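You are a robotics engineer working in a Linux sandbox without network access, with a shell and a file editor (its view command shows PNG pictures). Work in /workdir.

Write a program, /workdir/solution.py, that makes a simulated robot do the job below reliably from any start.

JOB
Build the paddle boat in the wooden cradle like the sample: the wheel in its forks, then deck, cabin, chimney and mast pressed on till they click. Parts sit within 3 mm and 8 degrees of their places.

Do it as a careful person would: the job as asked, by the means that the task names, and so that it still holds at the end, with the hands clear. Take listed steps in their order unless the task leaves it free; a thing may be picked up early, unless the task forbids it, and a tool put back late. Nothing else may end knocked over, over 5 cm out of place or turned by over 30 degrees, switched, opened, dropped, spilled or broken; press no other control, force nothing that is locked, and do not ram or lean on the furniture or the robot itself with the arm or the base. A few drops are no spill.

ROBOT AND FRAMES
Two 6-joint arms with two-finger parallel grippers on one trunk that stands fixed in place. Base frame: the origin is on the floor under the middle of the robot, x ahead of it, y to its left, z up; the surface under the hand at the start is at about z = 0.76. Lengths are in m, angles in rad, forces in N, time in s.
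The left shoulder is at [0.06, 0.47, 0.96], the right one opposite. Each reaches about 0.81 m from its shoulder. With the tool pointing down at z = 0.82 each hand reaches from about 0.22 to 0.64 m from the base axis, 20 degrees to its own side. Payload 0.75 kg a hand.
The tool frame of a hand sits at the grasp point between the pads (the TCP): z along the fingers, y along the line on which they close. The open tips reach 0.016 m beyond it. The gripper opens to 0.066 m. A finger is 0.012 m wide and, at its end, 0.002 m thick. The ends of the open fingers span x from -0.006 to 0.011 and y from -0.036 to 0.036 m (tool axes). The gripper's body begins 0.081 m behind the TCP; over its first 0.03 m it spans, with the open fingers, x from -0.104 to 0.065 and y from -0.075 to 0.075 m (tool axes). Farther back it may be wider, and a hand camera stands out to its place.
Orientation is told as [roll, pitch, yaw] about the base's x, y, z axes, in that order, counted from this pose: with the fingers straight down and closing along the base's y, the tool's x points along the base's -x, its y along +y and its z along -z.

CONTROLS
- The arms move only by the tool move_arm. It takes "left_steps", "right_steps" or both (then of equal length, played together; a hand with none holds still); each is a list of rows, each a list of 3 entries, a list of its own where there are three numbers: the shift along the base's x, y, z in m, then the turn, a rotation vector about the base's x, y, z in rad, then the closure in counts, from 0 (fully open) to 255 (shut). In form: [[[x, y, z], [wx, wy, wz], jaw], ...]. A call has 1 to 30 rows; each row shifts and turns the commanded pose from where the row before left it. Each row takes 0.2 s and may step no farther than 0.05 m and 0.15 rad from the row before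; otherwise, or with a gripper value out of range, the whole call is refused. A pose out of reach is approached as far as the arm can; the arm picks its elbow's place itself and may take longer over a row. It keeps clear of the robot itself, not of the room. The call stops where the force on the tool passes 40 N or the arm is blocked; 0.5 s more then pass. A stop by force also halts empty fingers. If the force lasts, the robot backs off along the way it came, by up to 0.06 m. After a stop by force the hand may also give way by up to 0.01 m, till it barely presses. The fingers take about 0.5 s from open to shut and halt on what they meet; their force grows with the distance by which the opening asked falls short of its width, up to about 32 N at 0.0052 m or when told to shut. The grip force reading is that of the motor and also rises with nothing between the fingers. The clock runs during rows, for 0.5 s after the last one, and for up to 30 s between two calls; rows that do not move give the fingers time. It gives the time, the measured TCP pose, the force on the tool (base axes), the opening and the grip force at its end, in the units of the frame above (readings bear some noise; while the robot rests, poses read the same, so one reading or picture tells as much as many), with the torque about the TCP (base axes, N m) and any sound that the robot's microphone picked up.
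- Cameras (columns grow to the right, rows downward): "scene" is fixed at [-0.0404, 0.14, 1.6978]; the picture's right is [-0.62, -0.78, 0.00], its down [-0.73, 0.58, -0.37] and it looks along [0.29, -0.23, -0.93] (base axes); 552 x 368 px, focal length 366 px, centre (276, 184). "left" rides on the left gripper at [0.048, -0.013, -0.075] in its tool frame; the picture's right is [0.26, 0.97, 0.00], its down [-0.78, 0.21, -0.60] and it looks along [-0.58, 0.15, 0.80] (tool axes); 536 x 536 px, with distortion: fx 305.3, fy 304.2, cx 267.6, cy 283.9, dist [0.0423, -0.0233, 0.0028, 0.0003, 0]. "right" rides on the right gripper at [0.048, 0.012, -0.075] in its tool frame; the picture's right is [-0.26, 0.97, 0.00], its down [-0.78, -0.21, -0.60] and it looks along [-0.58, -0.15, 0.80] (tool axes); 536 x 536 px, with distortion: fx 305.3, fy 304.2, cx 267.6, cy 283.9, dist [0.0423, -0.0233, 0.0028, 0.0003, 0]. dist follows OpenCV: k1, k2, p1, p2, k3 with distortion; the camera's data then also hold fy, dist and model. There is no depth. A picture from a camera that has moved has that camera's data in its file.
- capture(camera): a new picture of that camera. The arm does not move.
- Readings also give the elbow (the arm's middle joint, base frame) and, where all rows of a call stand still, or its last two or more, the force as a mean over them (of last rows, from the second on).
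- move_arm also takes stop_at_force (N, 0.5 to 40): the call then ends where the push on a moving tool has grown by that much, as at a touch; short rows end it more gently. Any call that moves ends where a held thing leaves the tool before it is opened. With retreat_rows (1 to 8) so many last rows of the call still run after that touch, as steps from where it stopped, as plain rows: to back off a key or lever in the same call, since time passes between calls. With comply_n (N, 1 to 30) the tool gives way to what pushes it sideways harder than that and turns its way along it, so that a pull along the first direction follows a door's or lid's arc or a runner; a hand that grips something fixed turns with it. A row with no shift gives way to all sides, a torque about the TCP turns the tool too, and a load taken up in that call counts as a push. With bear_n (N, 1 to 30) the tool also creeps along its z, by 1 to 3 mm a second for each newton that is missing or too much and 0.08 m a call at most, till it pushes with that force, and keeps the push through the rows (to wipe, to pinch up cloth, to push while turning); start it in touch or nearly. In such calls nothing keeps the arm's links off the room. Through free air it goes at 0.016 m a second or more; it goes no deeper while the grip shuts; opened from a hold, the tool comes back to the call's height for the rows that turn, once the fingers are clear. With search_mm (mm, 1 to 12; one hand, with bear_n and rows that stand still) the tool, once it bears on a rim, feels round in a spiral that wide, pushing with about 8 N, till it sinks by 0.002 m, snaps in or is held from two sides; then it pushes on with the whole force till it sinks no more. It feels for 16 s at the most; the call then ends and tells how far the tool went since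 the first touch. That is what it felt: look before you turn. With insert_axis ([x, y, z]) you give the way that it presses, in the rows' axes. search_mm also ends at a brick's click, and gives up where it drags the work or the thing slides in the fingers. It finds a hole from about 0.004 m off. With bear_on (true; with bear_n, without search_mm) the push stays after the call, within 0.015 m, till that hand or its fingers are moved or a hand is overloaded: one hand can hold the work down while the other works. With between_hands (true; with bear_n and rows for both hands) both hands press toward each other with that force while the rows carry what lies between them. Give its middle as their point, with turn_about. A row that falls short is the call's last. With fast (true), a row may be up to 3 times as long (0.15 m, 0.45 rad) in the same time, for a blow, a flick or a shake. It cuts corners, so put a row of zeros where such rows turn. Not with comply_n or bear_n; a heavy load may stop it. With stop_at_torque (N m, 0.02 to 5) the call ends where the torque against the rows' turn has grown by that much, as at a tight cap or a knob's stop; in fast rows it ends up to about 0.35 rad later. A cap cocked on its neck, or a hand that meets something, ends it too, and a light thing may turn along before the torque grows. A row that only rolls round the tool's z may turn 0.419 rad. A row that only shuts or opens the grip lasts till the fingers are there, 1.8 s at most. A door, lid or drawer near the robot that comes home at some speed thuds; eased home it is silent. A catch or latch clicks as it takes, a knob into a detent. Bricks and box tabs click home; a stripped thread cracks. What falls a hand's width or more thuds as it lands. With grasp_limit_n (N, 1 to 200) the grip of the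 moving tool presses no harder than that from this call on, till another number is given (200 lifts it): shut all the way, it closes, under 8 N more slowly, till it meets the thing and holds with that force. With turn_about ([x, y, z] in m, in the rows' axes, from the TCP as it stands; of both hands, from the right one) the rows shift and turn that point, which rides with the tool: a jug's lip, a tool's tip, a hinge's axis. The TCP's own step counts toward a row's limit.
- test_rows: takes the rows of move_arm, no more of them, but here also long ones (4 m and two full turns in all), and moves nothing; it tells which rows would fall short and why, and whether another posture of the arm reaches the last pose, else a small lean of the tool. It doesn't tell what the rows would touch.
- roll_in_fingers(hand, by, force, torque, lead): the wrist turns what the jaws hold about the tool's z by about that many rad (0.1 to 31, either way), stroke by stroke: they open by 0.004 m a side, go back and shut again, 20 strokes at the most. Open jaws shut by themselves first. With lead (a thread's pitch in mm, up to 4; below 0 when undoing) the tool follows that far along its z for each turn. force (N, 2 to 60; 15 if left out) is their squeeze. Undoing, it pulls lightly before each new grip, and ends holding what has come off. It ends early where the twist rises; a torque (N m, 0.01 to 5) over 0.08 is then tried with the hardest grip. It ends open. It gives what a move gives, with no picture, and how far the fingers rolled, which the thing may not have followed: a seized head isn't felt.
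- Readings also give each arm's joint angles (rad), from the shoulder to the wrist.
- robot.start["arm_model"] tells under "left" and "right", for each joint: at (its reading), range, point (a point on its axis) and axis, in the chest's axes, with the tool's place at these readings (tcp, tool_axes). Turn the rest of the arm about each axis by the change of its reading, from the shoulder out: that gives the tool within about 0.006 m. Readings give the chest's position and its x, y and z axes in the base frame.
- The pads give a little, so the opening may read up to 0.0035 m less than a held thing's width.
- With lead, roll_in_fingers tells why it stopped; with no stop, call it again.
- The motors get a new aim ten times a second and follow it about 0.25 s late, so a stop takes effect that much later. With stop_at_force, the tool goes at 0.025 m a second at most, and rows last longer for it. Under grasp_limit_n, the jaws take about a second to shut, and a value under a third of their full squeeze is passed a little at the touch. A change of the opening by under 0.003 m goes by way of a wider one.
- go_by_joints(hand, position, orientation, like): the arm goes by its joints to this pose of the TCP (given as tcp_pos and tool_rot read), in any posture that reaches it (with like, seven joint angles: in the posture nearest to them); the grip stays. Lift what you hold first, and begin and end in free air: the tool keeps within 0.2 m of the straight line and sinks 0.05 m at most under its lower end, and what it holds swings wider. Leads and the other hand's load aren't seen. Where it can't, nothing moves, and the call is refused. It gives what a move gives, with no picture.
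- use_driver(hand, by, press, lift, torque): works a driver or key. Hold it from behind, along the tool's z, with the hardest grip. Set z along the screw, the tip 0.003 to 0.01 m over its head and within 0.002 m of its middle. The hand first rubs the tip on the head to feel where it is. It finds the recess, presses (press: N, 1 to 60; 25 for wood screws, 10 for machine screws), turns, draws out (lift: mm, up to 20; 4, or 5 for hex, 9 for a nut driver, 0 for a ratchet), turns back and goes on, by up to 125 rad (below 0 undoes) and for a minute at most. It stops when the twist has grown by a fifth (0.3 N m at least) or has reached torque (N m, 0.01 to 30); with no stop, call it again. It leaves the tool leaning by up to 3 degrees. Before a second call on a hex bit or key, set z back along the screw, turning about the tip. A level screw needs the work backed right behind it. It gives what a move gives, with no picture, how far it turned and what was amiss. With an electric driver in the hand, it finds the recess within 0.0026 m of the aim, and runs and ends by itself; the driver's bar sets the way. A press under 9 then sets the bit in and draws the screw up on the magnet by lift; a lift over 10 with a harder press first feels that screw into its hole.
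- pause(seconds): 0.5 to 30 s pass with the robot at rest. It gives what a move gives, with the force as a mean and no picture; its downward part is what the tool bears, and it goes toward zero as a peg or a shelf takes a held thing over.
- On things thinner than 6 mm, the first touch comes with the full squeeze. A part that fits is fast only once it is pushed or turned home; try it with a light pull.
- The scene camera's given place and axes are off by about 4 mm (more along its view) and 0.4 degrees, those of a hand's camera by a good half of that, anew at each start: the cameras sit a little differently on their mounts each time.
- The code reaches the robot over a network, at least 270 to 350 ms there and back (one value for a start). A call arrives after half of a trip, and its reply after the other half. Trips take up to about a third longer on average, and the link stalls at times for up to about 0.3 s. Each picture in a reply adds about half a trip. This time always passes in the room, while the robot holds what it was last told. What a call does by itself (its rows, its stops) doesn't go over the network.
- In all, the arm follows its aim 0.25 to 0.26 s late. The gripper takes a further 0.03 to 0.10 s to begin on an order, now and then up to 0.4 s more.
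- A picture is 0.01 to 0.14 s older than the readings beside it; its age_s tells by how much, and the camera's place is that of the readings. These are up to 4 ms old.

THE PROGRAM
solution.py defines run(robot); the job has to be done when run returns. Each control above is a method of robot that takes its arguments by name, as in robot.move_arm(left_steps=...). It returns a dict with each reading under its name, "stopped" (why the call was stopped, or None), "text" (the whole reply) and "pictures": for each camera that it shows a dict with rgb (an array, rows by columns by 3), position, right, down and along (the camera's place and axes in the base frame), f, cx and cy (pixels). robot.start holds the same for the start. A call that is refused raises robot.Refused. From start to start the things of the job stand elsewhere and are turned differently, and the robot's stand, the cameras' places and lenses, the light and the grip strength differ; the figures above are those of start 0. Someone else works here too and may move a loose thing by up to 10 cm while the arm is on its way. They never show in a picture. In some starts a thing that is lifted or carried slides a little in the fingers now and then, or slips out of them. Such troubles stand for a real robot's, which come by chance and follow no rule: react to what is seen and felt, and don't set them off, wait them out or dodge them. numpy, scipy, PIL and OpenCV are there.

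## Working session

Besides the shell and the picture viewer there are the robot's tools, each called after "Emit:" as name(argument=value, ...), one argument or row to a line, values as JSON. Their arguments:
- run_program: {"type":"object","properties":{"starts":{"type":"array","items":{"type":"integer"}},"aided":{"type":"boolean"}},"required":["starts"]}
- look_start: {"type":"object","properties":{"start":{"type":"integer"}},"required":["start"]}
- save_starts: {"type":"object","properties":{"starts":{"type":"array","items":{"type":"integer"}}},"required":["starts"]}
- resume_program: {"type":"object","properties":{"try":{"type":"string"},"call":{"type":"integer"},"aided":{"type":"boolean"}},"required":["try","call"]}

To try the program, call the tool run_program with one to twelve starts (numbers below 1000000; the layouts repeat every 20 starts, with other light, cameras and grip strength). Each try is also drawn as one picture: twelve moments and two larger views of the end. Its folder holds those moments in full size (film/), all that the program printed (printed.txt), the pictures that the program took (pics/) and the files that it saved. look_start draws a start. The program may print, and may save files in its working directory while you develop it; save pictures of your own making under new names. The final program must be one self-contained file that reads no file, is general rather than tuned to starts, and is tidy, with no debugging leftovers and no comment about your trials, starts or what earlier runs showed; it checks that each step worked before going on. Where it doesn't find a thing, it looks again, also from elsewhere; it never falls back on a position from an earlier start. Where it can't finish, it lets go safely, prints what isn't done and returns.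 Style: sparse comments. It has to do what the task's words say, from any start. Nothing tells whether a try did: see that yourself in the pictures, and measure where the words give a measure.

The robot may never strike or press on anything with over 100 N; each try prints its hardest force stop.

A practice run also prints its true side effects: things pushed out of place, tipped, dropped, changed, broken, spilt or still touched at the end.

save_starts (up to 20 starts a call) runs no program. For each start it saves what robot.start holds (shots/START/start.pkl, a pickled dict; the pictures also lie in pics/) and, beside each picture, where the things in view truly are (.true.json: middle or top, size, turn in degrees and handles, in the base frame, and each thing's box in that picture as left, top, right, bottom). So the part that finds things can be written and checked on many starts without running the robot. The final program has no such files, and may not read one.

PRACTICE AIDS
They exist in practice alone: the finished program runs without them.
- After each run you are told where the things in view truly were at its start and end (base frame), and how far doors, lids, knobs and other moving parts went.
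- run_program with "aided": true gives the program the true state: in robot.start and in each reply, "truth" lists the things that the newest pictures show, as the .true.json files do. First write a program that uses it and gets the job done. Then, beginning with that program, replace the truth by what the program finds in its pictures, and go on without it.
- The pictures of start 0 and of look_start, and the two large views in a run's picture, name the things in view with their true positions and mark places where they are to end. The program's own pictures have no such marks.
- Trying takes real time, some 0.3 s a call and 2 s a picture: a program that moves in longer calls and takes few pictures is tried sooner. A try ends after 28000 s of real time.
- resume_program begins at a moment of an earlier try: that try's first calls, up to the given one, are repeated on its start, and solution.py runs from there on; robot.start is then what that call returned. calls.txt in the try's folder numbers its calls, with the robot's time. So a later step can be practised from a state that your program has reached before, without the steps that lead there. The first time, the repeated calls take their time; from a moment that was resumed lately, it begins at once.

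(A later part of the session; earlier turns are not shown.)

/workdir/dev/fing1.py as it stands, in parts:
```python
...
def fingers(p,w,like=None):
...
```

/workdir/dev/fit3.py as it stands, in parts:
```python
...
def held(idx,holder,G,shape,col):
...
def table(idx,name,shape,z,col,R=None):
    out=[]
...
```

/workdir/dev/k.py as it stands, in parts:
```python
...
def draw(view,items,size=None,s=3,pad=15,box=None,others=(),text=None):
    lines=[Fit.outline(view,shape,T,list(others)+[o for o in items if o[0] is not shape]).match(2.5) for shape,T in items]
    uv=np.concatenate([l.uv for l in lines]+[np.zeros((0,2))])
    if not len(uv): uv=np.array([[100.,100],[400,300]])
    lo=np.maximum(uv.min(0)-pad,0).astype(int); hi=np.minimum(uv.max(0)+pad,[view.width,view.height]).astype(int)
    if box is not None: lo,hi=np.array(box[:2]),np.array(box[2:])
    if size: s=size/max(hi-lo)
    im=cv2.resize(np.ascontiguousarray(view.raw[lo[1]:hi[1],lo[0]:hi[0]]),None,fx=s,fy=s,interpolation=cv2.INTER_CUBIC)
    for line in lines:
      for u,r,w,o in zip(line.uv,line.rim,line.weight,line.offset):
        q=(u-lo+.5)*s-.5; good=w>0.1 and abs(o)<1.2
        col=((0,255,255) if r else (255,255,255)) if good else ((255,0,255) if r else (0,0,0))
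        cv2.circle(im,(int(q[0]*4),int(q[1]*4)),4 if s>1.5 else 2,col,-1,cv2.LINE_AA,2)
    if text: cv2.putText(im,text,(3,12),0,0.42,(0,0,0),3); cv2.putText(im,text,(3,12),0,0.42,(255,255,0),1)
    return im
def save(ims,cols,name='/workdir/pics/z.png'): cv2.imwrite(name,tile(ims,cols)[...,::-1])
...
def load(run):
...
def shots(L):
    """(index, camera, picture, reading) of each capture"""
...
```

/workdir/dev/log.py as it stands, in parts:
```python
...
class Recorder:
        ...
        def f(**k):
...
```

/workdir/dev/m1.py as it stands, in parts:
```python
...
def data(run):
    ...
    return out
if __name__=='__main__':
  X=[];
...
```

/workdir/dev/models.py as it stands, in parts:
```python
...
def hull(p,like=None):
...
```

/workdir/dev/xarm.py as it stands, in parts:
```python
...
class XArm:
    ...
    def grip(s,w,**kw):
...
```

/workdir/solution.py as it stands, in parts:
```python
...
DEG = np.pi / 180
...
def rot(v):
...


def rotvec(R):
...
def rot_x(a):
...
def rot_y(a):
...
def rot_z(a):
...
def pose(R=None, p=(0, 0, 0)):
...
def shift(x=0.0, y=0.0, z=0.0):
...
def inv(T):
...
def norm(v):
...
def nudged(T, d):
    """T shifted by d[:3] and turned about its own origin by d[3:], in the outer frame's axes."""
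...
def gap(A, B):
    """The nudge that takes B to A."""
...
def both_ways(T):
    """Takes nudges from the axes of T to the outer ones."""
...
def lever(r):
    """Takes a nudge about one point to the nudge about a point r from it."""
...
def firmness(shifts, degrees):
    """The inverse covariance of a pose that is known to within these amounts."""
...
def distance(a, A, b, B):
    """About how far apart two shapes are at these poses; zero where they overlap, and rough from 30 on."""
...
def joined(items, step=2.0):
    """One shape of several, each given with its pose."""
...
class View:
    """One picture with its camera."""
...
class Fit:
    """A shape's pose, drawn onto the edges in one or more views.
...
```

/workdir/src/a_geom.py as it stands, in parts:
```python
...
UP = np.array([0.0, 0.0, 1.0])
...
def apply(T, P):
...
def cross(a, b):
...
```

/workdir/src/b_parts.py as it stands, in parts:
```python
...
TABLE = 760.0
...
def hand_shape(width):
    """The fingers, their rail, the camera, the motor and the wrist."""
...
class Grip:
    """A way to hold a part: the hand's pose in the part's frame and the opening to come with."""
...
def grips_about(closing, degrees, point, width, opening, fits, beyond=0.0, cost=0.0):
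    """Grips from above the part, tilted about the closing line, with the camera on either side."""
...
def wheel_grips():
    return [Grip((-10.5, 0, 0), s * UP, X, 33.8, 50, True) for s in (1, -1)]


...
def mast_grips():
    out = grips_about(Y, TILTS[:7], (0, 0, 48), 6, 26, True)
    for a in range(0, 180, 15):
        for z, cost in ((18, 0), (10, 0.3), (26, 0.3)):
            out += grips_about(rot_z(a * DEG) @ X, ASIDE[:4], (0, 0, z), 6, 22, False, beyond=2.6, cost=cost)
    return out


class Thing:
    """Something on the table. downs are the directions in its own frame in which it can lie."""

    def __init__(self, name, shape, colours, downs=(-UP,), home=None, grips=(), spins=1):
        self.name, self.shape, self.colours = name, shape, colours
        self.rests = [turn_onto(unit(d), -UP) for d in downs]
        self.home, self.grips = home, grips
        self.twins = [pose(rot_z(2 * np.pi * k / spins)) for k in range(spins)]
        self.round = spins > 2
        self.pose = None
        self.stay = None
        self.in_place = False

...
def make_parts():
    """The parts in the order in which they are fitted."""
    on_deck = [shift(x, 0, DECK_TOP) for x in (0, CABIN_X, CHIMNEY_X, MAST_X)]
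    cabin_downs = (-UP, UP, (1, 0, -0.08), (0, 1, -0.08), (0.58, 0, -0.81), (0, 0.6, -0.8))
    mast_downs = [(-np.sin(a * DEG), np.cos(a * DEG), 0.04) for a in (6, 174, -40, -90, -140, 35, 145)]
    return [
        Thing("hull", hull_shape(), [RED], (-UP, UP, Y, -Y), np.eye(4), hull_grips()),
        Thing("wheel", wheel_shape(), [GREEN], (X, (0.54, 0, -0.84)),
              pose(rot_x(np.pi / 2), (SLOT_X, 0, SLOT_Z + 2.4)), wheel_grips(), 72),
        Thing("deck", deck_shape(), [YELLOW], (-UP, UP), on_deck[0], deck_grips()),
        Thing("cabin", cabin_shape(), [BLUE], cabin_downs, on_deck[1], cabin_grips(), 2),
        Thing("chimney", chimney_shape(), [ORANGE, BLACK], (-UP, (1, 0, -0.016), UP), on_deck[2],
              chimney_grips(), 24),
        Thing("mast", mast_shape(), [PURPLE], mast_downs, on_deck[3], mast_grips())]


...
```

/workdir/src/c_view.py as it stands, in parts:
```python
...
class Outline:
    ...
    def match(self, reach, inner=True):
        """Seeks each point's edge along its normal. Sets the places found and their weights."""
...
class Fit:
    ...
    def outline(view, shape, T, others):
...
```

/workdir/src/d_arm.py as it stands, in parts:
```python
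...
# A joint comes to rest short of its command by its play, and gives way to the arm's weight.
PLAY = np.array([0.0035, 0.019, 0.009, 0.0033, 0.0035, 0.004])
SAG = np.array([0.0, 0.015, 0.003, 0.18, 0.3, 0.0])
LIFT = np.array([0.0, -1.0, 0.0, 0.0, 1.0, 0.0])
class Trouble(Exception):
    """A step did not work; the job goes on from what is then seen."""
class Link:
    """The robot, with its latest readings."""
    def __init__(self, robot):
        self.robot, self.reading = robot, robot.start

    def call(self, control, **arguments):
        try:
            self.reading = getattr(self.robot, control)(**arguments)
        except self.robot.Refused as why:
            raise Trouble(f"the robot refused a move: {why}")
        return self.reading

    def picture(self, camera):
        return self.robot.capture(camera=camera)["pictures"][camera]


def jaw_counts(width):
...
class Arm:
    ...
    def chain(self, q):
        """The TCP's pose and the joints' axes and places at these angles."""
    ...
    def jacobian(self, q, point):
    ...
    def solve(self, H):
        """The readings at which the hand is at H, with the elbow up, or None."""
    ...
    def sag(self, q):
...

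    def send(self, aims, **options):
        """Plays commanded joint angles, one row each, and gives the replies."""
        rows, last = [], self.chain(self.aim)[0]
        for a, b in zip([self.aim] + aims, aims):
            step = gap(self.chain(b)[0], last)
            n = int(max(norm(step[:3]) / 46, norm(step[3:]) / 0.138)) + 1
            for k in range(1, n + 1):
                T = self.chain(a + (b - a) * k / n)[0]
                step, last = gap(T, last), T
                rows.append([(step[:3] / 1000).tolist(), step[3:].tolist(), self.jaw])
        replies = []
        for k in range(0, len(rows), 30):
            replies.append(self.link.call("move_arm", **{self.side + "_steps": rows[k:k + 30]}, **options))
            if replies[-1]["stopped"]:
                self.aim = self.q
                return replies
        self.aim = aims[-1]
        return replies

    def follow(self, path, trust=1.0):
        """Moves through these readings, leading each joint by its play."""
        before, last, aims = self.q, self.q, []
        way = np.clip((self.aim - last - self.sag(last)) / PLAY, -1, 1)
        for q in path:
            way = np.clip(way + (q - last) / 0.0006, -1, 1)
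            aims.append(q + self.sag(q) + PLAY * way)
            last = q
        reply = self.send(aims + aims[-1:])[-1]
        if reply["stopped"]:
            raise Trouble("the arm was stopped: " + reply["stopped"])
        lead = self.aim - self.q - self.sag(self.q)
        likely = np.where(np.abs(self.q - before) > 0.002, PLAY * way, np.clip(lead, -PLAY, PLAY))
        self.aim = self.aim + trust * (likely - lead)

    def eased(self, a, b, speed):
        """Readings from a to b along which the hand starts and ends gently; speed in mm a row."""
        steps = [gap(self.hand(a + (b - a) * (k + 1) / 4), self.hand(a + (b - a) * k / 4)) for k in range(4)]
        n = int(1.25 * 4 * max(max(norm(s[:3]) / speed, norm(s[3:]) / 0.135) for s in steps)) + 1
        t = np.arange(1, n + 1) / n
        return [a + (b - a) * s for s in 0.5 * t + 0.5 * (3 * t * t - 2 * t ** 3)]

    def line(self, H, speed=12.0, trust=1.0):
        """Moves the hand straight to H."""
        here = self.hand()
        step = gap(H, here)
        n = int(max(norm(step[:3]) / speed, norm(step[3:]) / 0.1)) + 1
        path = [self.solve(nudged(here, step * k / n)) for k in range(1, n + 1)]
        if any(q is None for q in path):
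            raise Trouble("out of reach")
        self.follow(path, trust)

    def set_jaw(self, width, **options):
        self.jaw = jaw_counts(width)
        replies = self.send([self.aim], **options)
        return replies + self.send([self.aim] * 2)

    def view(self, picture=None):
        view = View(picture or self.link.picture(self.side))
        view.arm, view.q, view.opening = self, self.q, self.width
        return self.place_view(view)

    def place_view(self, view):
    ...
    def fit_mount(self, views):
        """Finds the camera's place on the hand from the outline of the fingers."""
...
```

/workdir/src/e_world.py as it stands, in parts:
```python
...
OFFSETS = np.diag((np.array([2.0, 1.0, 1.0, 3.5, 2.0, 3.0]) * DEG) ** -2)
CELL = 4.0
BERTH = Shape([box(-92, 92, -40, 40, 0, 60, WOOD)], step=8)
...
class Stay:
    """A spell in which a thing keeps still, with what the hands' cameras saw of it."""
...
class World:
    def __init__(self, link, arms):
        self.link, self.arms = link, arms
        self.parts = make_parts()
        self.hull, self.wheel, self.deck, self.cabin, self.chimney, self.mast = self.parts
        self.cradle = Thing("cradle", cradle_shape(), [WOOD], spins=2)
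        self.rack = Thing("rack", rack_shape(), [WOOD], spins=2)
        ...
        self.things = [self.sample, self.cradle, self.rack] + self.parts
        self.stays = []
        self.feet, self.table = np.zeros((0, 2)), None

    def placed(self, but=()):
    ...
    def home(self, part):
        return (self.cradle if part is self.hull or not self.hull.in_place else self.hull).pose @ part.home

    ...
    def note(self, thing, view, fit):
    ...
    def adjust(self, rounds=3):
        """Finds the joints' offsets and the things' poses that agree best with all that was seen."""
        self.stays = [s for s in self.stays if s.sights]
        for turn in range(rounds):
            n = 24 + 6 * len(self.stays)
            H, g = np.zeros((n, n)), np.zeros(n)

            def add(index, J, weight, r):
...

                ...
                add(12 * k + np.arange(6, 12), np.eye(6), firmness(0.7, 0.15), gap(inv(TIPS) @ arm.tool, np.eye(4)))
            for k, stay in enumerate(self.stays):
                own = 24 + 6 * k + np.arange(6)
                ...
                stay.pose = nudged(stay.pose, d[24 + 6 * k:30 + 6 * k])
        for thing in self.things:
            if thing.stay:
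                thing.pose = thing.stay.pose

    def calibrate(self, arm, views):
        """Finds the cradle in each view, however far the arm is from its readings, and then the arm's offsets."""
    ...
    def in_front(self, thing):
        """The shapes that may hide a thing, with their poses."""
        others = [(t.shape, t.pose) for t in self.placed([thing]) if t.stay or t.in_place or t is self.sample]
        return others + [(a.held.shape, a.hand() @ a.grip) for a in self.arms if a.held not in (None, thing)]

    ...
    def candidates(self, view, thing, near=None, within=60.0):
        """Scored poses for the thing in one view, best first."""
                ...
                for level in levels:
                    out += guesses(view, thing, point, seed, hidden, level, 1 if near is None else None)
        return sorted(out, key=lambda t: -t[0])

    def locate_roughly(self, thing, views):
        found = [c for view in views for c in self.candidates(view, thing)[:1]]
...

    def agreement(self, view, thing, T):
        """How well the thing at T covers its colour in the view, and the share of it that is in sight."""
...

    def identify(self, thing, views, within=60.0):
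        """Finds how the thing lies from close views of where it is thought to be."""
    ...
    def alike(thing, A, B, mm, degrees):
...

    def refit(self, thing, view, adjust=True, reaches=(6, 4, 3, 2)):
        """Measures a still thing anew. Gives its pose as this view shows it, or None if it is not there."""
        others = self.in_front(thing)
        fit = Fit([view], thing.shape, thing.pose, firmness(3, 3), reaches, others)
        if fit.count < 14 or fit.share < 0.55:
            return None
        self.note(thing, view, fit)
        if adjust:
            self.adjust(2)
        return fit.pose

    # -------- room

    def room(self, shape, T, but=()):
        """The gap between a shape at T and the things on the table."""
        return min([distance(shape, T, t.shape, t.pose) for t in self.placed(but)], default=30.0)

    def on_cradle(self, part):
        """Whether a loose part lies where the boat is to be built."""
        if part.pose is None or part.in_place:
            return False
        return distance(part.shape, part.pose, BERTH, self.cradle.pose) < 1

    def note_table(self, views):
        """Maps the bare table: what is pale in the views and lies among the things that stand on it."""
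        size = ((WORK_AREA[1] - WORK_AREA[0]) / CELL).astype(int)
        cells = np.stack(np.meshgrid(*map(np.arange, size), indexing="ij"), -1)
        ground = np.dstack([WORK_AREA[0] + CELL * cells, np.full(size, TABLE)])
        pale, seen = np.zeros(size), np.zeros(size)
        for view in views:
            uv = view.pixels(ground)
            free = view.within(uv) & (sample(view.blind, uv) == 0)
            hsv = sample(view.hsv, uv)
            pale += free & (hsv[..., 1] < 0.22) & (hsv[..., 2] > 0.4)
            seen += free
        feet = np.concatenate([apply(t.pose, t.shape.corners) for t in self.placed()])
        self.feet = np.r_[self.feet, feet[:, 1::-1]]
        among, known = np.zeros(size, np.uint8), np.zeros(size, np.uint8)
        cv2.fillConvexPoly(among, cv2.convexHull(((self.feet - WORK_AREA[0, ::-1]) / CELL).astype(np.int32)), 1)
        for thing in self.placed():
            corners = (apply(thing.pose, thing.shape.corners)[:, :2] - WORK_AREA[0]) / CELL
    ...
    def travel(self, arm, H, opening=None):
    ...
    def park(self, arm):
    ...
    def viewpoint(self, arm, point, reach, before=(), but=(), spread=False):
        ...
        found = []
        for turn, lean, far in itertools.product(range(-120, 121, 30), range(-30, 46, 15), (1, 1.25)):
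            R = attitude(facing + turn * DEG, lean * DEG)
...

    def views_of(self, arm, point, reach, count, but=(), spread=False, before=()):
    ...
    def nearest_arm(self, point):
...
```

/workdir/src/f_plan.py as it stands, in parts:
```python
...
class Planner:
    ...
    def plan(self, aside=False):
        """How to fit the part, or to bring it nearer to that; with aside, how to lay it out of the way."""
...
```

```bash
cd /workdir/dev; cat > m2.py <<'E'
from m1 import *
D=[(a,rec) for run in sys.argv[1:] for a,rec in data(run).values()]
def grav(a,q):
    T,axes,points=a.chain(q)
    masses=((points[2],2,0.9),(points[4],4,0.9),(apply(T,(0,0,-110)),6,1.0))
    return np.array([sum(m*cross(p-points[k],UP)@axes[k] for p,last,m in masses if k<last)/1000 for k in range(6)])
rows=[]
for n,(a,rec) in enumerate(D):
    for path,q,F,qp in rec:
        Q=[a.solve(T) for T in path]
        if any(x is None for x in Q): continue
        way=np.zeros(6); 
        for x,y in zip(Q,Q[1:]): way=np.clip(way+(y-x)/PLAY,-1,1)
        T,ax,pt=a.chain(Q[-1]); J=np.c_[np.cross(ax,T[:3,3]-pt),ax].T
        # initial offset: constant shift, and a turn in the tool's own axes
        M=np.linalg.solve(J,np.block([[np.eye(3),np.zeros((3,3))],[np.zeros((3,3)),T[:3,:3]]]))
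        rows.append((n,Q[-1]-q,way,grav(a,q),M))
N=len(D); A=[];b=[];Wt=[]
for n,lead,way,g,M in rows:
    R=np.zeros((6,12+6*N)); R[:,:6]=np.diag(way); R[:,6:12]=np.diag(g); R[:,12+6*n:18+6*n]=-M
    A.append(R); b.append(lead); Wt.append(np.abs(way)>0.99)
A=np.concatenate(A); b=np.concatenate(b); Wt=np.concatenate(Wt)
x=np.linalg.lstsq(np.r_[A[Wt],1e-6*np.eye(A.shape[1])],np.r_[b[Wt],np.zeros(A.shape[1])],rcond=None)[0]
print('play',1000*x[:6],'sag',1000*x[6:12]); print(x[12:].reshape(-1,6)*[1,1,1,1000,1000,1000])
r=np.where(Wt,b-A@x,np.nan).reshape(-1,6); print('sd',1000*np.nanstd(r,0))
for (n,lead,way,g,M),e in list(zip(rows,r))[:0]: print(n,np.round(1000*e),way,g)
for n in range(N): print(n,[np.round(1000*np.nanmean([e[k]*row[2][k] for row,e in zip(rows,r) if row[0]==n]),1) for k in range(6)])
E
python m2.py 008_start0 008_start3 008_start9 | sed 's/np.float64//g'; python -c "
from k import *
for n in(0,3,9): s=load(f'008_start{n}')['start']; print(s['left_tcp_pos'],s['left_tool_rot'],s['right_tcp_pos'],s['right_tool_rot'])"
```

```text
play [ 2.67 18.53  7.49  2.22  3.24  3.06] sag [  -0.     22.47    9.3   137.9    35.5  6893.86]
[[ 0.75 -0.18 13.17  9.88 -8.08  0.33]
 [-1.1  -0.39  6.43 -4.52 -9.17 -1.22]
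 [-0.77 -0.03  8.38  5.48 -7.66  1.6 ]
 [ 0.33 -0.75  9.67 -8.31 -0.38 -1.17]
 [ 0.04  0.57  9.86  6.97 -8.82  0.61]
 [ 0.18  0.54  8.2  -3.02 -8.75 -1.33]]
sd [1.98 3.88 3.18 1.97 2.83 2.78]
0 [(1.5), (2.1), (0.8), (-0.1), (-0.2), (-1.0)]
1 [(-1.3), (-1.3), (0.5), (-0.7), (1.0), (-0.7)]
2 [(0.7), (0.9), (0.3), (0.9), (-0.5), (-0.4)]
3 [(-0.3), (-1.1), (0.3), (0.3), (1.7), (0.2)]
4 [(-0.7), (0.4), (-1.3), (0.7), (-0.3), (0.8)]
5 [(-0.1), (-1.5), (-0.4), (-1.5), (-1.3), (1.2)]
[0.3534, 0.0163, 0.9746] [0.012, 0.009, -0.002] [0.338, -0.2461, 1.1063] [-0.007, 0.005, 0.0]
[0.3646, 0.2052, 1.0355] [0.009, 0.009, 0.0] [0.2762, -0.0878, 1.063] [-0.012, 0.007, 0.002]
[0.3353, 0.1146, 1.0284] [0.01, 0.007, -0.002] [0.4138, -0.2805, 1.0157] [-0.009, 0.01, 0.002]
```

```bash
cd /workdir; python - <<'E'
s=open('src/d_arm.py').read()
s=s.replace("PLAY = np.array([0.0035, 0.019, 0.009, 0.0033, 0.0035, 0.004])","PLAY = np.array([0.0027, 0.0185, 0.0075, 0.0023, 0.0032, 0.003])")
s=s.replace("SAG = np.array([0.0, 0.015, 0.003, 0.18, 0.3, 0.0])","SAG = np.array([0.0, 0.0225, 0.009, 0.14, 0.035, 0.0])\nSTIFFNESS = np.array([500.0, 500, 500, 100, 100, 100])\nRUN_UP = np.array([0.008, 0.025, 0.015, 0.01, 0.01, 0.012])")
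a=s.index("    def follow("); b=s.index("    def eased(")
s=s[:a]+'''    def follow(self, path, trust=1.0):
        """Moves through these readings, leading each joint by its play. Learns from where the joints end."""
        last, aims, way = self.q, [], np.zeros(6)
        for q in path:
            way = np.clip(way + (q - last) / 0.0006, -1, 1)
            aims.append(q + self.sag(q) + PLAY * way)
            last = q
        self.send(aims + aims[-1:])
        lead = self.aim - self.q - self.sag(self.q)
        likely = np.where(np.abs(way) == 1, PLAY * way, np.clip(lead, -PLAY, PLAY))
        self.aim = self.aim + trust * (likely - lead)

'''+s[b:]
a=s.index("    def send("); b=s.index("    def follow(")
s=s[:a]+'''    def send(self, aims, **options):
        """Plays commanded joint angles, a row or more for each."""
        rows, last = [], self.chain(self.aim)[0]
        for a, b in zip([self.aim] + aims, aims):
            step = gap(self.chain(b)[0], last)
            n = int(max(norm(step[:3]) / 46, norm(step[3:]) / 0.138)) + 1
            for k in range(1, n + 1):
                T = self.chain(a + (b - a) * k / n)[0]
                step, last = gap(T, last), T
                rows.append([(step[:3] / 1000).tolist(), step[3:].tolist(), self.jaw])
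        for k in range(0, len(rows), 30):
            reply = self.link.call("move_arm", **{self.side + "_steps": rows[k:k + 30]}, **options)
            if reply["stopped"]:
                self.aim = self.q
                raise Trouble("the arm was stopped: " + reply["stopped"])
        self.aim = aims[-1]

'''+s[b:]
a=s.index("    def set_jaw("); b=s.index("    def view(")
s=s[:a]+'''    def creep(self, goal, joints):
        """Brings some joints to the goal with a run-up, since they stick over short steps."""
        q = self.q
        moving = np.isin(np.arange(6), joints)
        goal = np.where(moving, goal, q)
        way = np.where((goal >= q) | np.isin(np.arange(6), (1, 2)), 1, -1)
        start = goal - way * np.maximum(RUN_UP, way * (goal - q)) * moving
        self.follow([start] * 2 * bool(norm(start - q) > 1e-9) + [start + (goal - start) * s for s in (0.4, 0.75, 1)], 0.6)

    def trim(self, H, point, firm, joints):
        """The readings that bring the hand nearest to H by these joints alone, and the miss that is left."""
        q, P = self.q, shift(*point)
        for _ in range(2):
            here = self.hand(q) @ P
            J, r = self.jacobian(q, here[:3, 3])[:, joints], gap(H @ P, here)
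            d = np.linalg.solve(J.T @ firm @ J, J.T @ firm @ r)
            q[joints] += d
        r = r - J @ d
        return q, float(np.sqrt(r @ firm @ r))

    def poise(self, H, point, firm, above):
        """Brings the hand to rest above H, so that the shoulder alone lowers it to there, as finely as firm says."""
        for attempt in range(9):
            if self.trim(H, point, firm, [1])[1] < 1 + 0.1 * attempt:
                return
            q, left = self.trim(H, point, firm, [1, 3, 4, 5])
            if left < 0.75 + 0.05 * attempt:
                self.creep(q, [k for k in (3, 4, 5) if abs(q[k] - self.q[k]) > 0.0008])
            else:
                q = self.reach(H)
                q[1] += above / self.jacobian(q, H[:3, 3])[2, 1]
                self.creep(q, range(6))

    def reach(self, H):
        q = self.solve(H)
        if q is None:
            raise Trouble("the place is out of reach")
        return q

    def push(self, point, force):
        """The aims that make a point of the hand, as it stands, bear down with this force."""
        q = self.q
        torque = -force * self.jacobian(q, apply(self.hand(), point))[2] / 1000
        return q + self.sag(q) + torque / STIFFNESS + PLAY * np.clip(torque / STIFFNESS / PLAY, -1, 1)

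    def relax(self):
        self.send([self.q + self.sag(self.q)] * 2)

    def set_jaw(self, width):
        self.jaw = jaw_counts(width)
        self.send([self.aim] * 5)

'''+s[b:]
s=s.replace("""        path = [self.solve(nudged(here, step * k / n)) for k in range(1, n + 1)]
        if any(q is None for q in path):
            raise Trouble("out of reach")
        self.follow(path, trust)""","""        self.follow([self.reach(nudged(here, step * k / n)) for k in range(1, n + 1)], trust)""")
s=s.replace("""        self.robot, self.reading = robot, robot.start
""","""        self.robot, self.reading = robot, robot.start
        self.clicks = 0
""")
s=s.replace("""        return self.reading

    def picture""","""        self.clicks += "click" in self.reading["text"].lower()
        return self.reading

    def picture""")
open('src/d_arm.py','w').write(s)

s=open('src/b_parts.py').read()
s=s.replace("""    return [Grip((-10.5, 0, 0), s * UP, X, 33.8, 50, True) for s in (1, -1)]""","""    return [Grip((-10.5, 0, 0), UP, X, 33.8, 50, True)] + grips_about(Y, (0, 25), (0, 0, 10), 37, 58, False)""")
s=s.replace("    for a in range(0, 180, 15):","    for a in range(0, 180, 6):")
s=s.replace("home=None, grips=(), spins=1):","home=None, grips=(), spins=1, ends=1):")
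s=s.replace("        self.twins = [pose(rot_z(2 * np.pi * k / spins)) for k in range(spins)]","        self.twins = [pose(rot_x(np.pi * e) @ rot_z(2 * np.pi * k / spins)) for e in range(ends) for k in range(spins)]")
s=s.replace("wheel_grips(), 72),","wheel_grips(), 36, 2),")
open('src/b_parts.py','w').write(s)

s=open('src/e_world.py').read()
a=s.index("    def locate_roughly("); b=s.index("    def agreement(")
s=s[:a]+'''    def likely_poses(self, thing, views):
        """Rough poses for the thing, the one that most views agree on first."""
        least = 0.25 if thing in self.parts else 0.4
        groups = [[(s, T, thing.middle(T)) for s, T in self.candidates(view, thing) if s > least] for view in views]

        def support(candidate):
            return candidate[0] + sum(max([s for s, _, p in group if norm(p - candidate[2]) < 22], default=0)
                                      for group in groups)

        out = []
        for _, T, p in sorted(sum(groups, []), key=support, reverse=True):
            if all(norm(p - thing.middle(S)) > 45 for S in out):
                out.append(T)
        return out

    def locate_roughly(self, thing, views):
        thing.pose, thing.stay = next(iter(self.likely_poses(thing, views)), None), None

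    def scene(self):
        """A picture from the fixed camera, which is placed by the cradle once that is known."""
        for arm in self.arms:
            self.park(arm)
        return self.place_scene(View(self.link.picture("scene")))

    def place_scene(self, view):
        cradle = self.cradle
        if cradle.stay:
            for _, T in self.candidates(view, cradle, cradle.middle(), 70)[:1]:
                start = shift(*(cradle.middle(T) - cradle.middle())) @ cradle.pose
                fit = Fit([view], cradle.shape, start, firmness((8, 8, 2), (0.1, 0.1, 0.5)), (4, 3, 2))
                if fit.share > 0.5:
                    view.pose = cradle.pose @ inv(fit.pose) @ view.pose
        return view

'''+s[b:]
s=s.replace("1 if near is None else None)","2 if near is None else None)")
a=s.index("    def refit("); b=s.index("    # -------- room")
s=s[:a]+'''    def refit(self, thing, view, adjust=True, reaches=(6, 4, 3, 2)):
        """Measures a still thing anew. Gives its pose as it is for the hand just now, or None if it is not there."""
        fit = Fit([view], thing.shape, thing.pose, firmness(3, 3), reaches, self.in_front(thing))
        if fit.count < 14 or fit.share < 0.55:
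            return None
        self.note(thing, view, fit)
        if not adjust:
            return fit.pose
        back = inv(view.pose)
        self.adjust(2)
        view.arm.place_view(view)
        info = 0.4 * fit.info
        off = gap(view.pose @ back @ fit.pose, thing.pose)
        return nudged(thing.pose, np.linalg.solve(info + firmness(0.4, 0.3), info @ off))

    def grow_boat(self, T):
        """Makes one thing of the parts that are fitted; it is at about T."""
        firm = [p for p in self.parts if p.in_place and p is not self.wheel]
        self.boat = Thing("boat", joined([(p.shape, p.home) for p in firm]), [p.colours[0] for p in firm])
        self.boat.pose, self.boat.stay = T, Stay(T, firmness((0.8, 0.8, 0.3), (0.4, 0.3, 0.6)))
        self.stays.append(self.boat.stay)
        self.move_with_boat()

    def move_with_boat(self):
        for part in self.parts:
            if part.in_place:
                part.pose, part.stay = self.boat.pose @ part.home, None

    def measure_grip(self, arm, view):
        """Finds how the part sits in the fingers. Tells whether it is there."""
        part, hand = arm.held, arm.hand(view.q)
        axes, others = both_ways(hand), self.in_front(part)
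        fits = []
        for x, z, degrees in SLIPS:
            T = hand @ shift(x, 0, z) @ pose(rot_y(degrees * DEG)) @ arm.grip
            about_tips = axes.T @ lever(hand[:3, 3] - T[:3, 3])
            firm = about_tips.T @ firmness((3, 1, 3), (2.5, 5, 2.5)) @ about_tips
            fits.append(Fit([view], part.shape, T, firm, (16, 11, 7, 5, 3, 2), others))
            if fits[-1].share > 0.8:
                break
        fit = max(fits, key=lambda f: f.share)
        if fit.share < 0.55 or fit.count < 14:
            return False
        arm.grip = inv(hand) @ fit.pose
        return True

'''+s[b:]
s=s.replace("CELL = 4.0","SLIPS = [(0, 0, 0), (0, 0, 5), (0, 9, 9), (0, 0, -9), (5, 0, 0), (-5, 0, 0), (0, 0, 20), (0, 0, -20), (0, 10, 0)]\nCELL = 4.0")
s=s.replace("(0, 0, 5), (0, 9, 9), (0, 0, -9)","(0, 5, 0), (0, 0, 9), (0, 0, -9)")
s=s.replace("""        for thing in self.things:
            if thing.stay:
                thing.pose = thing.stay.pose
""","""        for thing in self.things + [self.boat]:
            if thing and thing.stay:
                thing.pose = thing.stay.pose
        self.move_with_boat()
""")
s=s.replace("""        self.stays = [s for s in self.stays if s.sights]
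        for turn in range(rounds):
            n = 24 + 6 * len(self.stays)""","""        stays = [s for s in self.stays if s.sights]
        for turn in range(rounds):
            n = 24 + 6 * len(stays)""").replace("enumerate(self.stays)","enumerate(stays)")
s=s.replace("        self.stays = []\n","        self.boat, self.stays = None, []\n")
s=s.replace("""(self.cradle if part is self.hull or not self.hull.in_place else self.hull).pose @ part.home""","""(self.boat or self.cradle).pose @ part.home""")
s=s.replace("""        others = [(t.shape, t.pose) for t in self.placed([thing]) if t.stay or t.in_place or t is self.sample]
""","""        own = [p for p in self.parts if thing is self.boat and p.in_place and p is not self.wheel]
        others = [(t.shape, t.pose) for t in self.placed(own + [thing]) if t.stay or t.in_place or t is self.sample]
""")
s=s.replace("range(-30, 46, 15), (1, 1.25))","range(-30, 31, 15), (1, 1.25))")
open('src/e_world.py','w').write(s)
E
cat > src/g_job.py <<'E'


# ---------------------------------------------------------------- the job

# How far above its place a part begins to go in, how finely it is aimed (mm, tilt and turn in degrees).
ENTRY = {"hull": 8.0, "wheel": 10.0, "deck": 6.0, "cabin": 4.6, "chimney": 5.5, "mast": 5.5}
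FINENESS = {"hull": (1.0, 1.5, 0.8), "wheel": (0.6, 2.0, 1.5), "deck": (0.6, 1.2, 0.6), "cabin": (0.5, 1.8, 1.5),
            "chimney": (0.4, 2.0, 6.0), "mast": (0.35, 1.8, 2.5)}


def fineness(mm, tilt, turn):
    return firmness((mm, mm, 0.1), (tilt, tilt, turn))


class Job:
    def __init__(self, robot):
        self.link = Link(robot)
        self.arms = [Arm(self.link, side) for side in ("left", "right")]
        self.world = World(self.link, self.arms)

    # -------- finding things

    def sweep(self, points):
        """Pictures from above these points of the table."""
        world, views = self.world, []
        for arm in self.arms:
            for point in points:
                if world.nearest_arm(np.r_[point, TABLE]) is arm:
                    views += world.views_of(arm, np.r_[point, TABLE], 310, 1)
        return views

    def survey(self):
        world, pictures = self.world, self.link.robot.start["pictures"]
        first = [arm.view(pictures[arm.side]) for arm in self.arms]
        for arm, view in zip(self.arms, first):
            arm.fit_mount([view])
        scene = world.scene()
        for thing in world.things[:3]:
            world.locate_roughly(thing, [scene])
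        views = self.sweep([(350, 300), (350, 80), (350, -280), (350, -80)])
        for arm, view in zip(self.arms, first):
            arm.fit_mount([view] + [v for v in views if v.arm is arm])
        for thing in world.things[:3]:
            if thing.pose is None:
                world.locate_roughly(thing, [v.arm.place_view(v) for v in views])
        if world.cradle.pose is None:
            raise Trouble("the cradle is nowhere to be seen")
        for arm in self.arms[::-1]:
            close = world.views_of(arm, world.cradle.middle(), 200, 5, spread=True)
            if not world.calibrate(arm, close):
                raise Trouble("the cradle cannot be measured")
            views += close[:2]
        views = [world.place_scene(scene)] + [v.arm.place_view(v) for v in views]
        for thing in (world.sample, world.rack):
            world.locate_roughly(thing, views[:1])
        for thing in world.parts:
            world.locate_roughly(thing, views)
        world.note_table(views[:5])

    def inspect(self, part):
        """Looks closely at where the part is thought to be. Tells whether it is there."""
        world, middle = self.world, part.middle()
        views = world.views_of(world.nearest_arm(middle), middle, 135 + 0.8 * part.shape.radius, 2, [part])
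        if not views or not world.identify(part, views):
            return False
        for other in world.placed([part]):
            if other.stay is None and not other.in_place and other is not world.sample:
                if distance(other.shape, other.pose, part.shape, part.pose) < 30:
                    world.identify(other, [v.arm.place_view(v) for v in views], 30)
        return True

    def find(self, part):
        world = self.world
        if part.pose is not None and self.inspect(part):
            return
        grid = list(itertools.product((280, 480), range(-330, 450, 150)))
        for look in (lambda: [world.scene()], lambda: self.sweep(grid)):
            part.pose, part.stay = None, None
            for T in world.likely_poses(part, look())[:3]:
                part.pose = T
                if self.inspect(part):
                    return
        part.pose = None
        raise Trouble(f"the {part.name} is nowhere to be seen")

    # -------- handling

    def close_on(self, arm, part, T, grip):
        arm.set_jaw(0)
        if abs(arm.width - grip.width) > 3.5 + 0.05 * grip.width:
            raise Trouble(f"the fingers missed the {part.name}")
        off = inv(arm.hand()) @ T
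        middle = apply(off, part.shape.middle)
        arm.held, arm.grip = part, off

    def check_grip(self, arm):
        view = arm.view()
        if not self.world.measure_grip(arm, view):
            raise Trouble(f"the {arm.held.name} is not in the fingers as it was")
        return view

    def pick(self, part, way):
        world, arm = self.world, way.arm
        world.park(world.other(arm))
        world.travel(arm, way.hand @ shift(z=-BACK), way.opening)
        T = world.refit(part, arm.view())
        if T is None or not world.alike(part, T, way.pose, 6, 10):
            raise Trouble(f"the {part.name} has moved")
        H = T @ way.twin @ way.grip.pose
        arm.line(shift(z=9) @ H)
        arm.poise(H, (0, 0, 0), fineness(0.9, 2.0, 2.0), 9)
        arm.creep(arm.trim(H, (0, 0, 0), fineness(0.9, 2.0, 2.0), [1])[0], [1])
        self.close_on(arm, part, T, way.grip)
        part.pose, part.stay = None, None
        arm.line(shift(z=35) @ arm.hand())
        self.check_grip(arm)

    def let_go(self, arm, opening):
        part = arm.held
        arm.relax()
        part.pose = arm.hand() @ arm.grip
        arm.set_jaw(opening)
        arm.held = None
        arm.line(arm.hand() @ shift(z=-BACK), 10)

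    def goal(self, arm, T, way):
        """The hand's pose that puts the part at T as it now sits in the fingers."""
        part = arm.held
        H = T @ way.twin @ inv(arm.grip)
        if part.round:
            axis = T[:3, 2]
            spin = rot(axis * (rotvec(way.hand[:3, :3] @ H[:3, :3].T) @ axis))
            H = pose(spin, T[:3, 3] - spin @ T[:3, 3]) @ H
        return H

    def lay_down(self, arm, way):
        world, part = self.world, arm.held
        world.travel(arm, shift(z=25) @ self.goal(arm, way.pose, way))
        self.check_grip(arm)
        H = self.goal(arm, way.pose, way)
        arm.line(shift(z=9) @ H)
        arm.poise(H, (0, 0, 0), fineness(3, 1.0, 4), 9)
        arm.follow([arm.trim(shift(z=z) @ H, (0, 0, 0), fineness(3, 1, 4), [1])[0] for z in (5, 2, 0, -1.5)], 0)
        self.let_go(arm, way.opening)

    def hand_over(self, giver, way, T, twin):
        world, part, taker = self.world, giver.held, way.arm
        world.travel(giver, T @ inv(giver.grip))
        self.check_grip(giver)
        world.travel(taker, giver.hand() @ giver.grip @ twin @ way.grip.pose @ shift(z=-BACK), way.grip.opening)
        T = giver.hand() @ giver.grip
        for back in (BACK, 22):
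            view = taker.view()
            others = [(hand_shape(round(giver.width)), giver.hand())]
            fit = Fit([view], part.shape, T, firmness(2.5, 0.7), (16, 11, 7, 5, 3, 2), others)
            if fit.share < 0.5 or fit.count < 14:
                raise Trouble(f"the {part.name} is not seen in the other hand")
            T = fit.pose
            H = T @ twin @ way.grip.pose
            taker.line(H @ shift(z=-22 if back == BACK else 0), 8)
        self.close_on(taker, part, T, way.grip)
        giver.set_jaw(giver.width + 14)
        giver.held = None
        giver.line(giver.hand() @ shift(z=-BACK))
        world.park(giver)
        self.check_grip(taker)

    def base(self, view):
        world = self.world
        T = world.refit(world.cradle, view)
        return world.refit(world.boat, view) if world.boat else T

    def fit_on(self, arm, way):
        world, part = self.world, arm.held
        entry, firm = ENTRY[part.name], fineness(*FINENESS[part.name])
        world.travel(arm, shift(z=entry + 22) @ self.goal(arm, world.home(part), way))
        for look in range(4):
            base = self.base(self.check_grip(arm))
            if base is None:
                raise Trouble("the boat is not where it was")
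            H = self.goal(arm, base @ part.home, way)
            point = arm.grip[:3, 3] - (entry if part.name in ("chimney", "mast") else 0) * arm.grip[:3, 2]
            if look and arm.trim(shift(z=entry) @ H, point, firm, [1])[1] < 1.3:
                break
            if not look:
                arm.line(shift(z=entry + 10) @ H)
            arm.poise(shift(z=entry) @ H, point, firm, 8)
        self.press(arm, H, point, firm, entry)
        world.pending = base
        self.let_go(arm, way.opening)

    def press(self, arm, H, point, firm, entry):
        part, clicks = arm.held, self.link.clicks
        arm.follow([arm.trim(shift(z=z) @ H, point, firm, [1])[0] for z in (entry + 3, entry, entry - 2.5, 0, -1.5)], 0)
        print(part.name, "down", gap(arm.hand() @ shift(*point), H @ shift(*point))[:3], self.link.clicks - clicks)
        if part.name in ("hull", "wheel"):
            return
        for force in (4, 8, 12, 16, 20, 25, 30):
            arm.send([arm.push(point, force)] * 3)
            print(part.name, force, gap(arm.hand() @ shift(*point), H @ shift(*point))[:3], self.link.reading[arm.side + "_force"], self.link.clicks - clicks)
            if self.link.clicks > clicks:
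                print([l for l in self.link.reading["text"].split("\n") if "click" in l.lower()])
                break

    def check_fit(self, arm, part):
        world, view = self.world, arm.view()
        if part is world.hull:
            part.in_place = True
            world.grow_boat(world.pending)
            base = self.base(view)
            print("hull in cradle", gap(inv(world.cradle.pose) @ base, np.eye(4)) / [1, 1, 1, DEG, DEG, DEG])
            return
        part.pose = None
        world.grow_boat(world.boat.pose)
        base = self.base(view)
        fit = Fit([view], part.shape, base @ part.home, firmness(2, 3), (8, 5, 3, 2), world.in_front(part))
        print(part.name, "sits", gap(inv(base) @ fit.pose, part.home) / [1, 1, 1, DEG, DEG, DEG], fit.share)
        part.in_place = True
        world.grow_boat(base)

    def carry_out(self, part, plan):
        print(part.name, plan.pick.arm.side, plan.end.arm.side, plan.end.final, round(plan.cost, 1))
        self.pick(part, plan.pick)
        if plan.meeting:
            self.hand_over(plan.pick.arm, plan.end, *plan.meeting)
        if plan.end.final:
            self.fit_on(plan.end.arm, plan.end)
            self.check_fit(plan.end.arm, part)
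        else:
            self.lay_down(plan.end.arm, plan.end)

    def build(self):
        world = self.world
        self.survey()
        for part in world.parts[1:]:
            if part.pose is not None and distance(part.shape, part.pose, BERTH, world.cradle.pose) < 15:
                self.find(part)
                if world.on_cradle(part):
                    self.carry_out(part, Planner(world, part).plan(aside=True))
        for part in world.parts:
            while not part.in_place:
                self.find(part)
                self.carry_out(part, Planner(world, part).plan())
        for arm in self.arms:
            world.park(arm)


def run(robot):
    Job(robot).build()
E
cat > dev/mk.sh <<'E'
cd /workdir; cat src/*.py dev/log.py > solution.py; python -c "import solution"
E
sh dev/mk.sh; cd dev; python t6.py "[2,8,12]"
```

```text
2 [422.  62.] hu l0>l0(0.0) wh FAIL de r20>r20(2.4) ca r20>r20(1.5) ch l20>l20(2.7) ma r2~l10(6.3) 3s
8 [322.  12.] hu l0>l0(0.8) wh l0>l0(0.0) de r0>r0(0.1) ca r0>r0(0.0) ch r0>r0(0.2) ma r2~l10(5.9) 1s
12 [372.  12.] hu l0>l0(0.0) wh l8~r20(7.0) de r0>r0(0.2) ca r0>r0(0.1) ch r10>r10(0.3) ma l2~r0(5.7) 1s
```

Emit:
run_program(
  starts=[8],
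)

```text
start 8: the program ran to its end; ended at 268 s after 118 calls; force stops 0; side effects: boat deck is still touched; picture: runs/009_start8/film.png
truly, at the start (base frame, m): red hull middle [0.462, 0.225, 0.774], turned -179.0 degrees; green paddle wheel middle [0.377, 0.148, 0.779], turned -85.0 degrees; yellow deck middle [0.259, -0.205, 0.766], turned -93.0 degrees; blue cabin middle [0.403, -0.074, 0.778], turned 151.0 degrees; orange chimney middle [0.46, -0.062, 0.782], turned 66.0 degrees; purple mast middle [0.36, -0.127, 0.764], turned 119.0 degrees; glued sample boat middle [0.452, 0.076, 0.817], turned -90.0 degrees; marker pen middle [0.505, 0.1, 0.769], turned -78.0 degrees; kitchen scale tare button middle [0.469, -0.255, 0.779], slid to -0.0 (shut 0.0, open 0.002); olive towel middle [0.645, 0.199, 0.781]; kitchen scale middle [0.555, -0.2, 0.769], turned -90.0 degrees; power bank middle [0.734, 0.229, 0.768], turned -90.0 degrees; sealer timer middle [0.677, -0.117, 0.79], turned to -51.4 degrees (shut -120.0, open 120.0)
truly, at the end (base frame, m): red hull middle [0.324, 0.014, 0.784], turned -90.0 degrees; green paddle wheel middle [0.323, 0.077, 0.791], turned -90.0 degrees; yellow deck middle [0.325, 0.015, 0.828], turned -90.0 degrees; blue cabin middle [0.403, -0.074, 0.778], turned 151.0 degrees; orange chimney middle [0.46, -0.062, 0.782], turned 66.0 degrees; purple mast middle [0.36, -0.127, 0.764], turned 119.0 degrees; glued sample boat middle [0.452, 0.076, 0.817], turned -90.0 degrees; marker pen middle [0.505, 0.1, 0.769], turned -78.0 degrees; kitchen scale tare button middle [0.469, -0.255, 0.779], slid to -0.0 (shut 0.0, open 0.002); kitchen scale middle [0.555, -0.2, 0.769], turned -90.0 degrees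; olive towel middle [0.645, 0.199, 0.781]; sealer timer middle [0.677, -0.117, 0.79], turned to -51.4 degrees (shut -120.0, open 120.0)
truly, parts that move: kitchen scale tare button slides from 0 (shut) to 2 (open) mm: -0 at the start, -0 to -0 on the way, -0 at the end; sealer timer turns from -120 (shut) to 120 (open) degrees: -51.4 at the start, -51.4 to -51.4 on the way, -51.4 at the end; sealer arm turns from -20 (shut) to 0 (open) degrees: -20 at the start, -20 to -20 on the way, -20 at the end
hull left left True 0.7
hull down [-1.15  2.1   0.72] 0
hull in cradle [-0.28 -0.96 -0.73 -0.37  0.11  0.1 ]
wheel left left True 0.0
wheel down [-1.48  1.99  2.19] 0
wheel sits [ 0.82 -1.08 -1.29 -0.17 -0.01  0.2 ] 0.7972027972027972
deck right right True 0.1
Traceback (most recent call last):
  File "solution.py", line 1951, in run
    _run(Recorder(robot))
    ~~~~^^^^^^^^^^^^^^^^^
  File "solution.py", line 1918, in run
    Job(robot).build()
    ~~~~~~~~~~~~~~~~^^
  File "solution.py", line 1912, in build
    self.carry_out(part, Planner(world, part).plan())
    ~~~~~~~~~~~~~~^^^^^^^^^^^^^^^^^^^^^^^^^^^^^^^^^^^
  File "solution.py", line 1896, in carry_out
    self.fit_on(plan.end.arm, plan.end)
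    ~~~~~~~~~~~^^^^^^^^^^^^^^^^^^^^^^^^
  File "solution.py", line 1849, in fit_on
    raise Trouble("the boat is not where it was")
<run_path>.Trouble: the boat is not where it was
calls 118 pictures 40 real 173 cpu 35
```

```bash
cd /workdir/dev; cat > rp.py <<'E'
"""python rp.py RUN [pictures to draw] [size] [cols]: replays a log through the present sources"""
import k; from k import *
class End(BaseException): pass
class Replay:
    class Refused(Exception): pass
    def __init__(s,L): s.start=L['start']; s.log=L['log']; s.i=0; s.n=-1
    def __getattr__(s,name):
        def f(**kw):
            if name=='capture':
                # skip ahead to the next picture
                while s.i<len(s.log) and s.log[s.i][0]!='capture': s.link.reading=s.log[s.i][2]; s.i+=1
                if s.i>=len(s.log) or s.log[s.i][1]!=kw: raise End(f'log ends or differs at {s.i}')
                s.n+=1
            elif s.i>=len(s.log): raise End('log ends')
            elif s.log[s.i][0]=='capture': return {**s.link.reading,'text':'','stopped':None}
            r=s.log[s.i][2]; s.i+=1
            if isinstance(r,str): raise s.Refused(r)
            if name=='capture': r['pictures'][kw['camera']]['n']=s.n
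            return r
        return f
FITS=[]
_vi=View.__init__
def vi(s,p): _vi(s,p); s.n=p.get('n',-1)
View.__init__=vi
_fi=Fit.__init__
def fi(s,views,shape,T,firm,reaches=(8,5,3,2),others=()):
    _fi(s,views,shape,T,firm,reaches,others); s.start=T; s.shape=shape; s.views=[copy.copy(v) for v in views]; s.others=others; s.caller=sys._getframe(1).f_code.co_name; FITS.append(s)
Fit.__init__=fi
def replay(run,quiet=False):
    L=load(run); r=Replay(L); job=Job(r); r.link=job.link; job.L=L
    try: job.work() if hasattr(job,'work') else job.build()
    except (End,Trouble) as e: print('END',repr(e),'picture',r.n)
    return job
def name_of(job,shape):
    return next((t.name for t in job.world.things if t.shape is shape),'boat')
def show(job,pics,size=330,cols=4,full=False,callers=None):
    ims=[]
    for n in pics:
        last={}
        for f in FITS:
            for v in f.views:
                if v.n==n and f.caller!='fit_mount' and (callers is None or f.caller in callers):
                    key=name_of(job,f.shape)
                    if key not in last or f.caller!=last[key][0].caller or f.share>=last[key][0].share: last[key]=(f,v)
        if not last:
            p=shots(job.L)[n][2]; ims.append(draw(View(p),[],size=size,box=(0,0,536,368 if 'dist' not in p else 536),text=str(n))); continue
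        v=list(last.values())[-1][1]
        lines=[Fit.outline(w,f.shape,f.pose,f.others).match(2.5) for f,w in last.values()]
        ims.append(draw_lines(v,lines,size,text=f'{n} '+' '.join(f'{k_[:3]} {f.share:.2f}/{f.count}' for k_,(f,_) in last.items()),box=(0,0,536,536) if full else None))
    save(ims,cols)
if __name__=='__main__':
    job=replay(sys.argv[1])
    if len(sys.argv)>2: show(job,eval('list('+sys.argv[2]+')'),*[int(a) for a in sys.argv[3:]])
E
python - <<'E'
s=open('/workdir/dev/k.py').read()
s=s.replace("""for shape,T in items]
    uv=""","""for shape,T in items]
    return draw_lines(view,lines,size,s,pad,box,text)
def draw_lines(view,lines,size=None,s=3,pad=15,box=None,text=None):
    uv=""")
open('/workdir/dev/k.py','w').write(s)
E
python rp.py 009_start8 "range(20,40)" 290 5
```

```text
hull left left True 0.7
hull down [-1.15  2.1   0.72] 0
hull in cradle [-0.28 -0.96 -0.73 -0.37  0.11  0.1 ]
wheel left left True 0.0
wheel down [-1.48  1.99  2.19] 0
wheel sits [ 0.82 -1.08 -1.29 -0.17 -0.01  0.2 ] 0.7972027972027972
deck right right True 0.1
END Trouble('the boat is not where it was') picture 39
```

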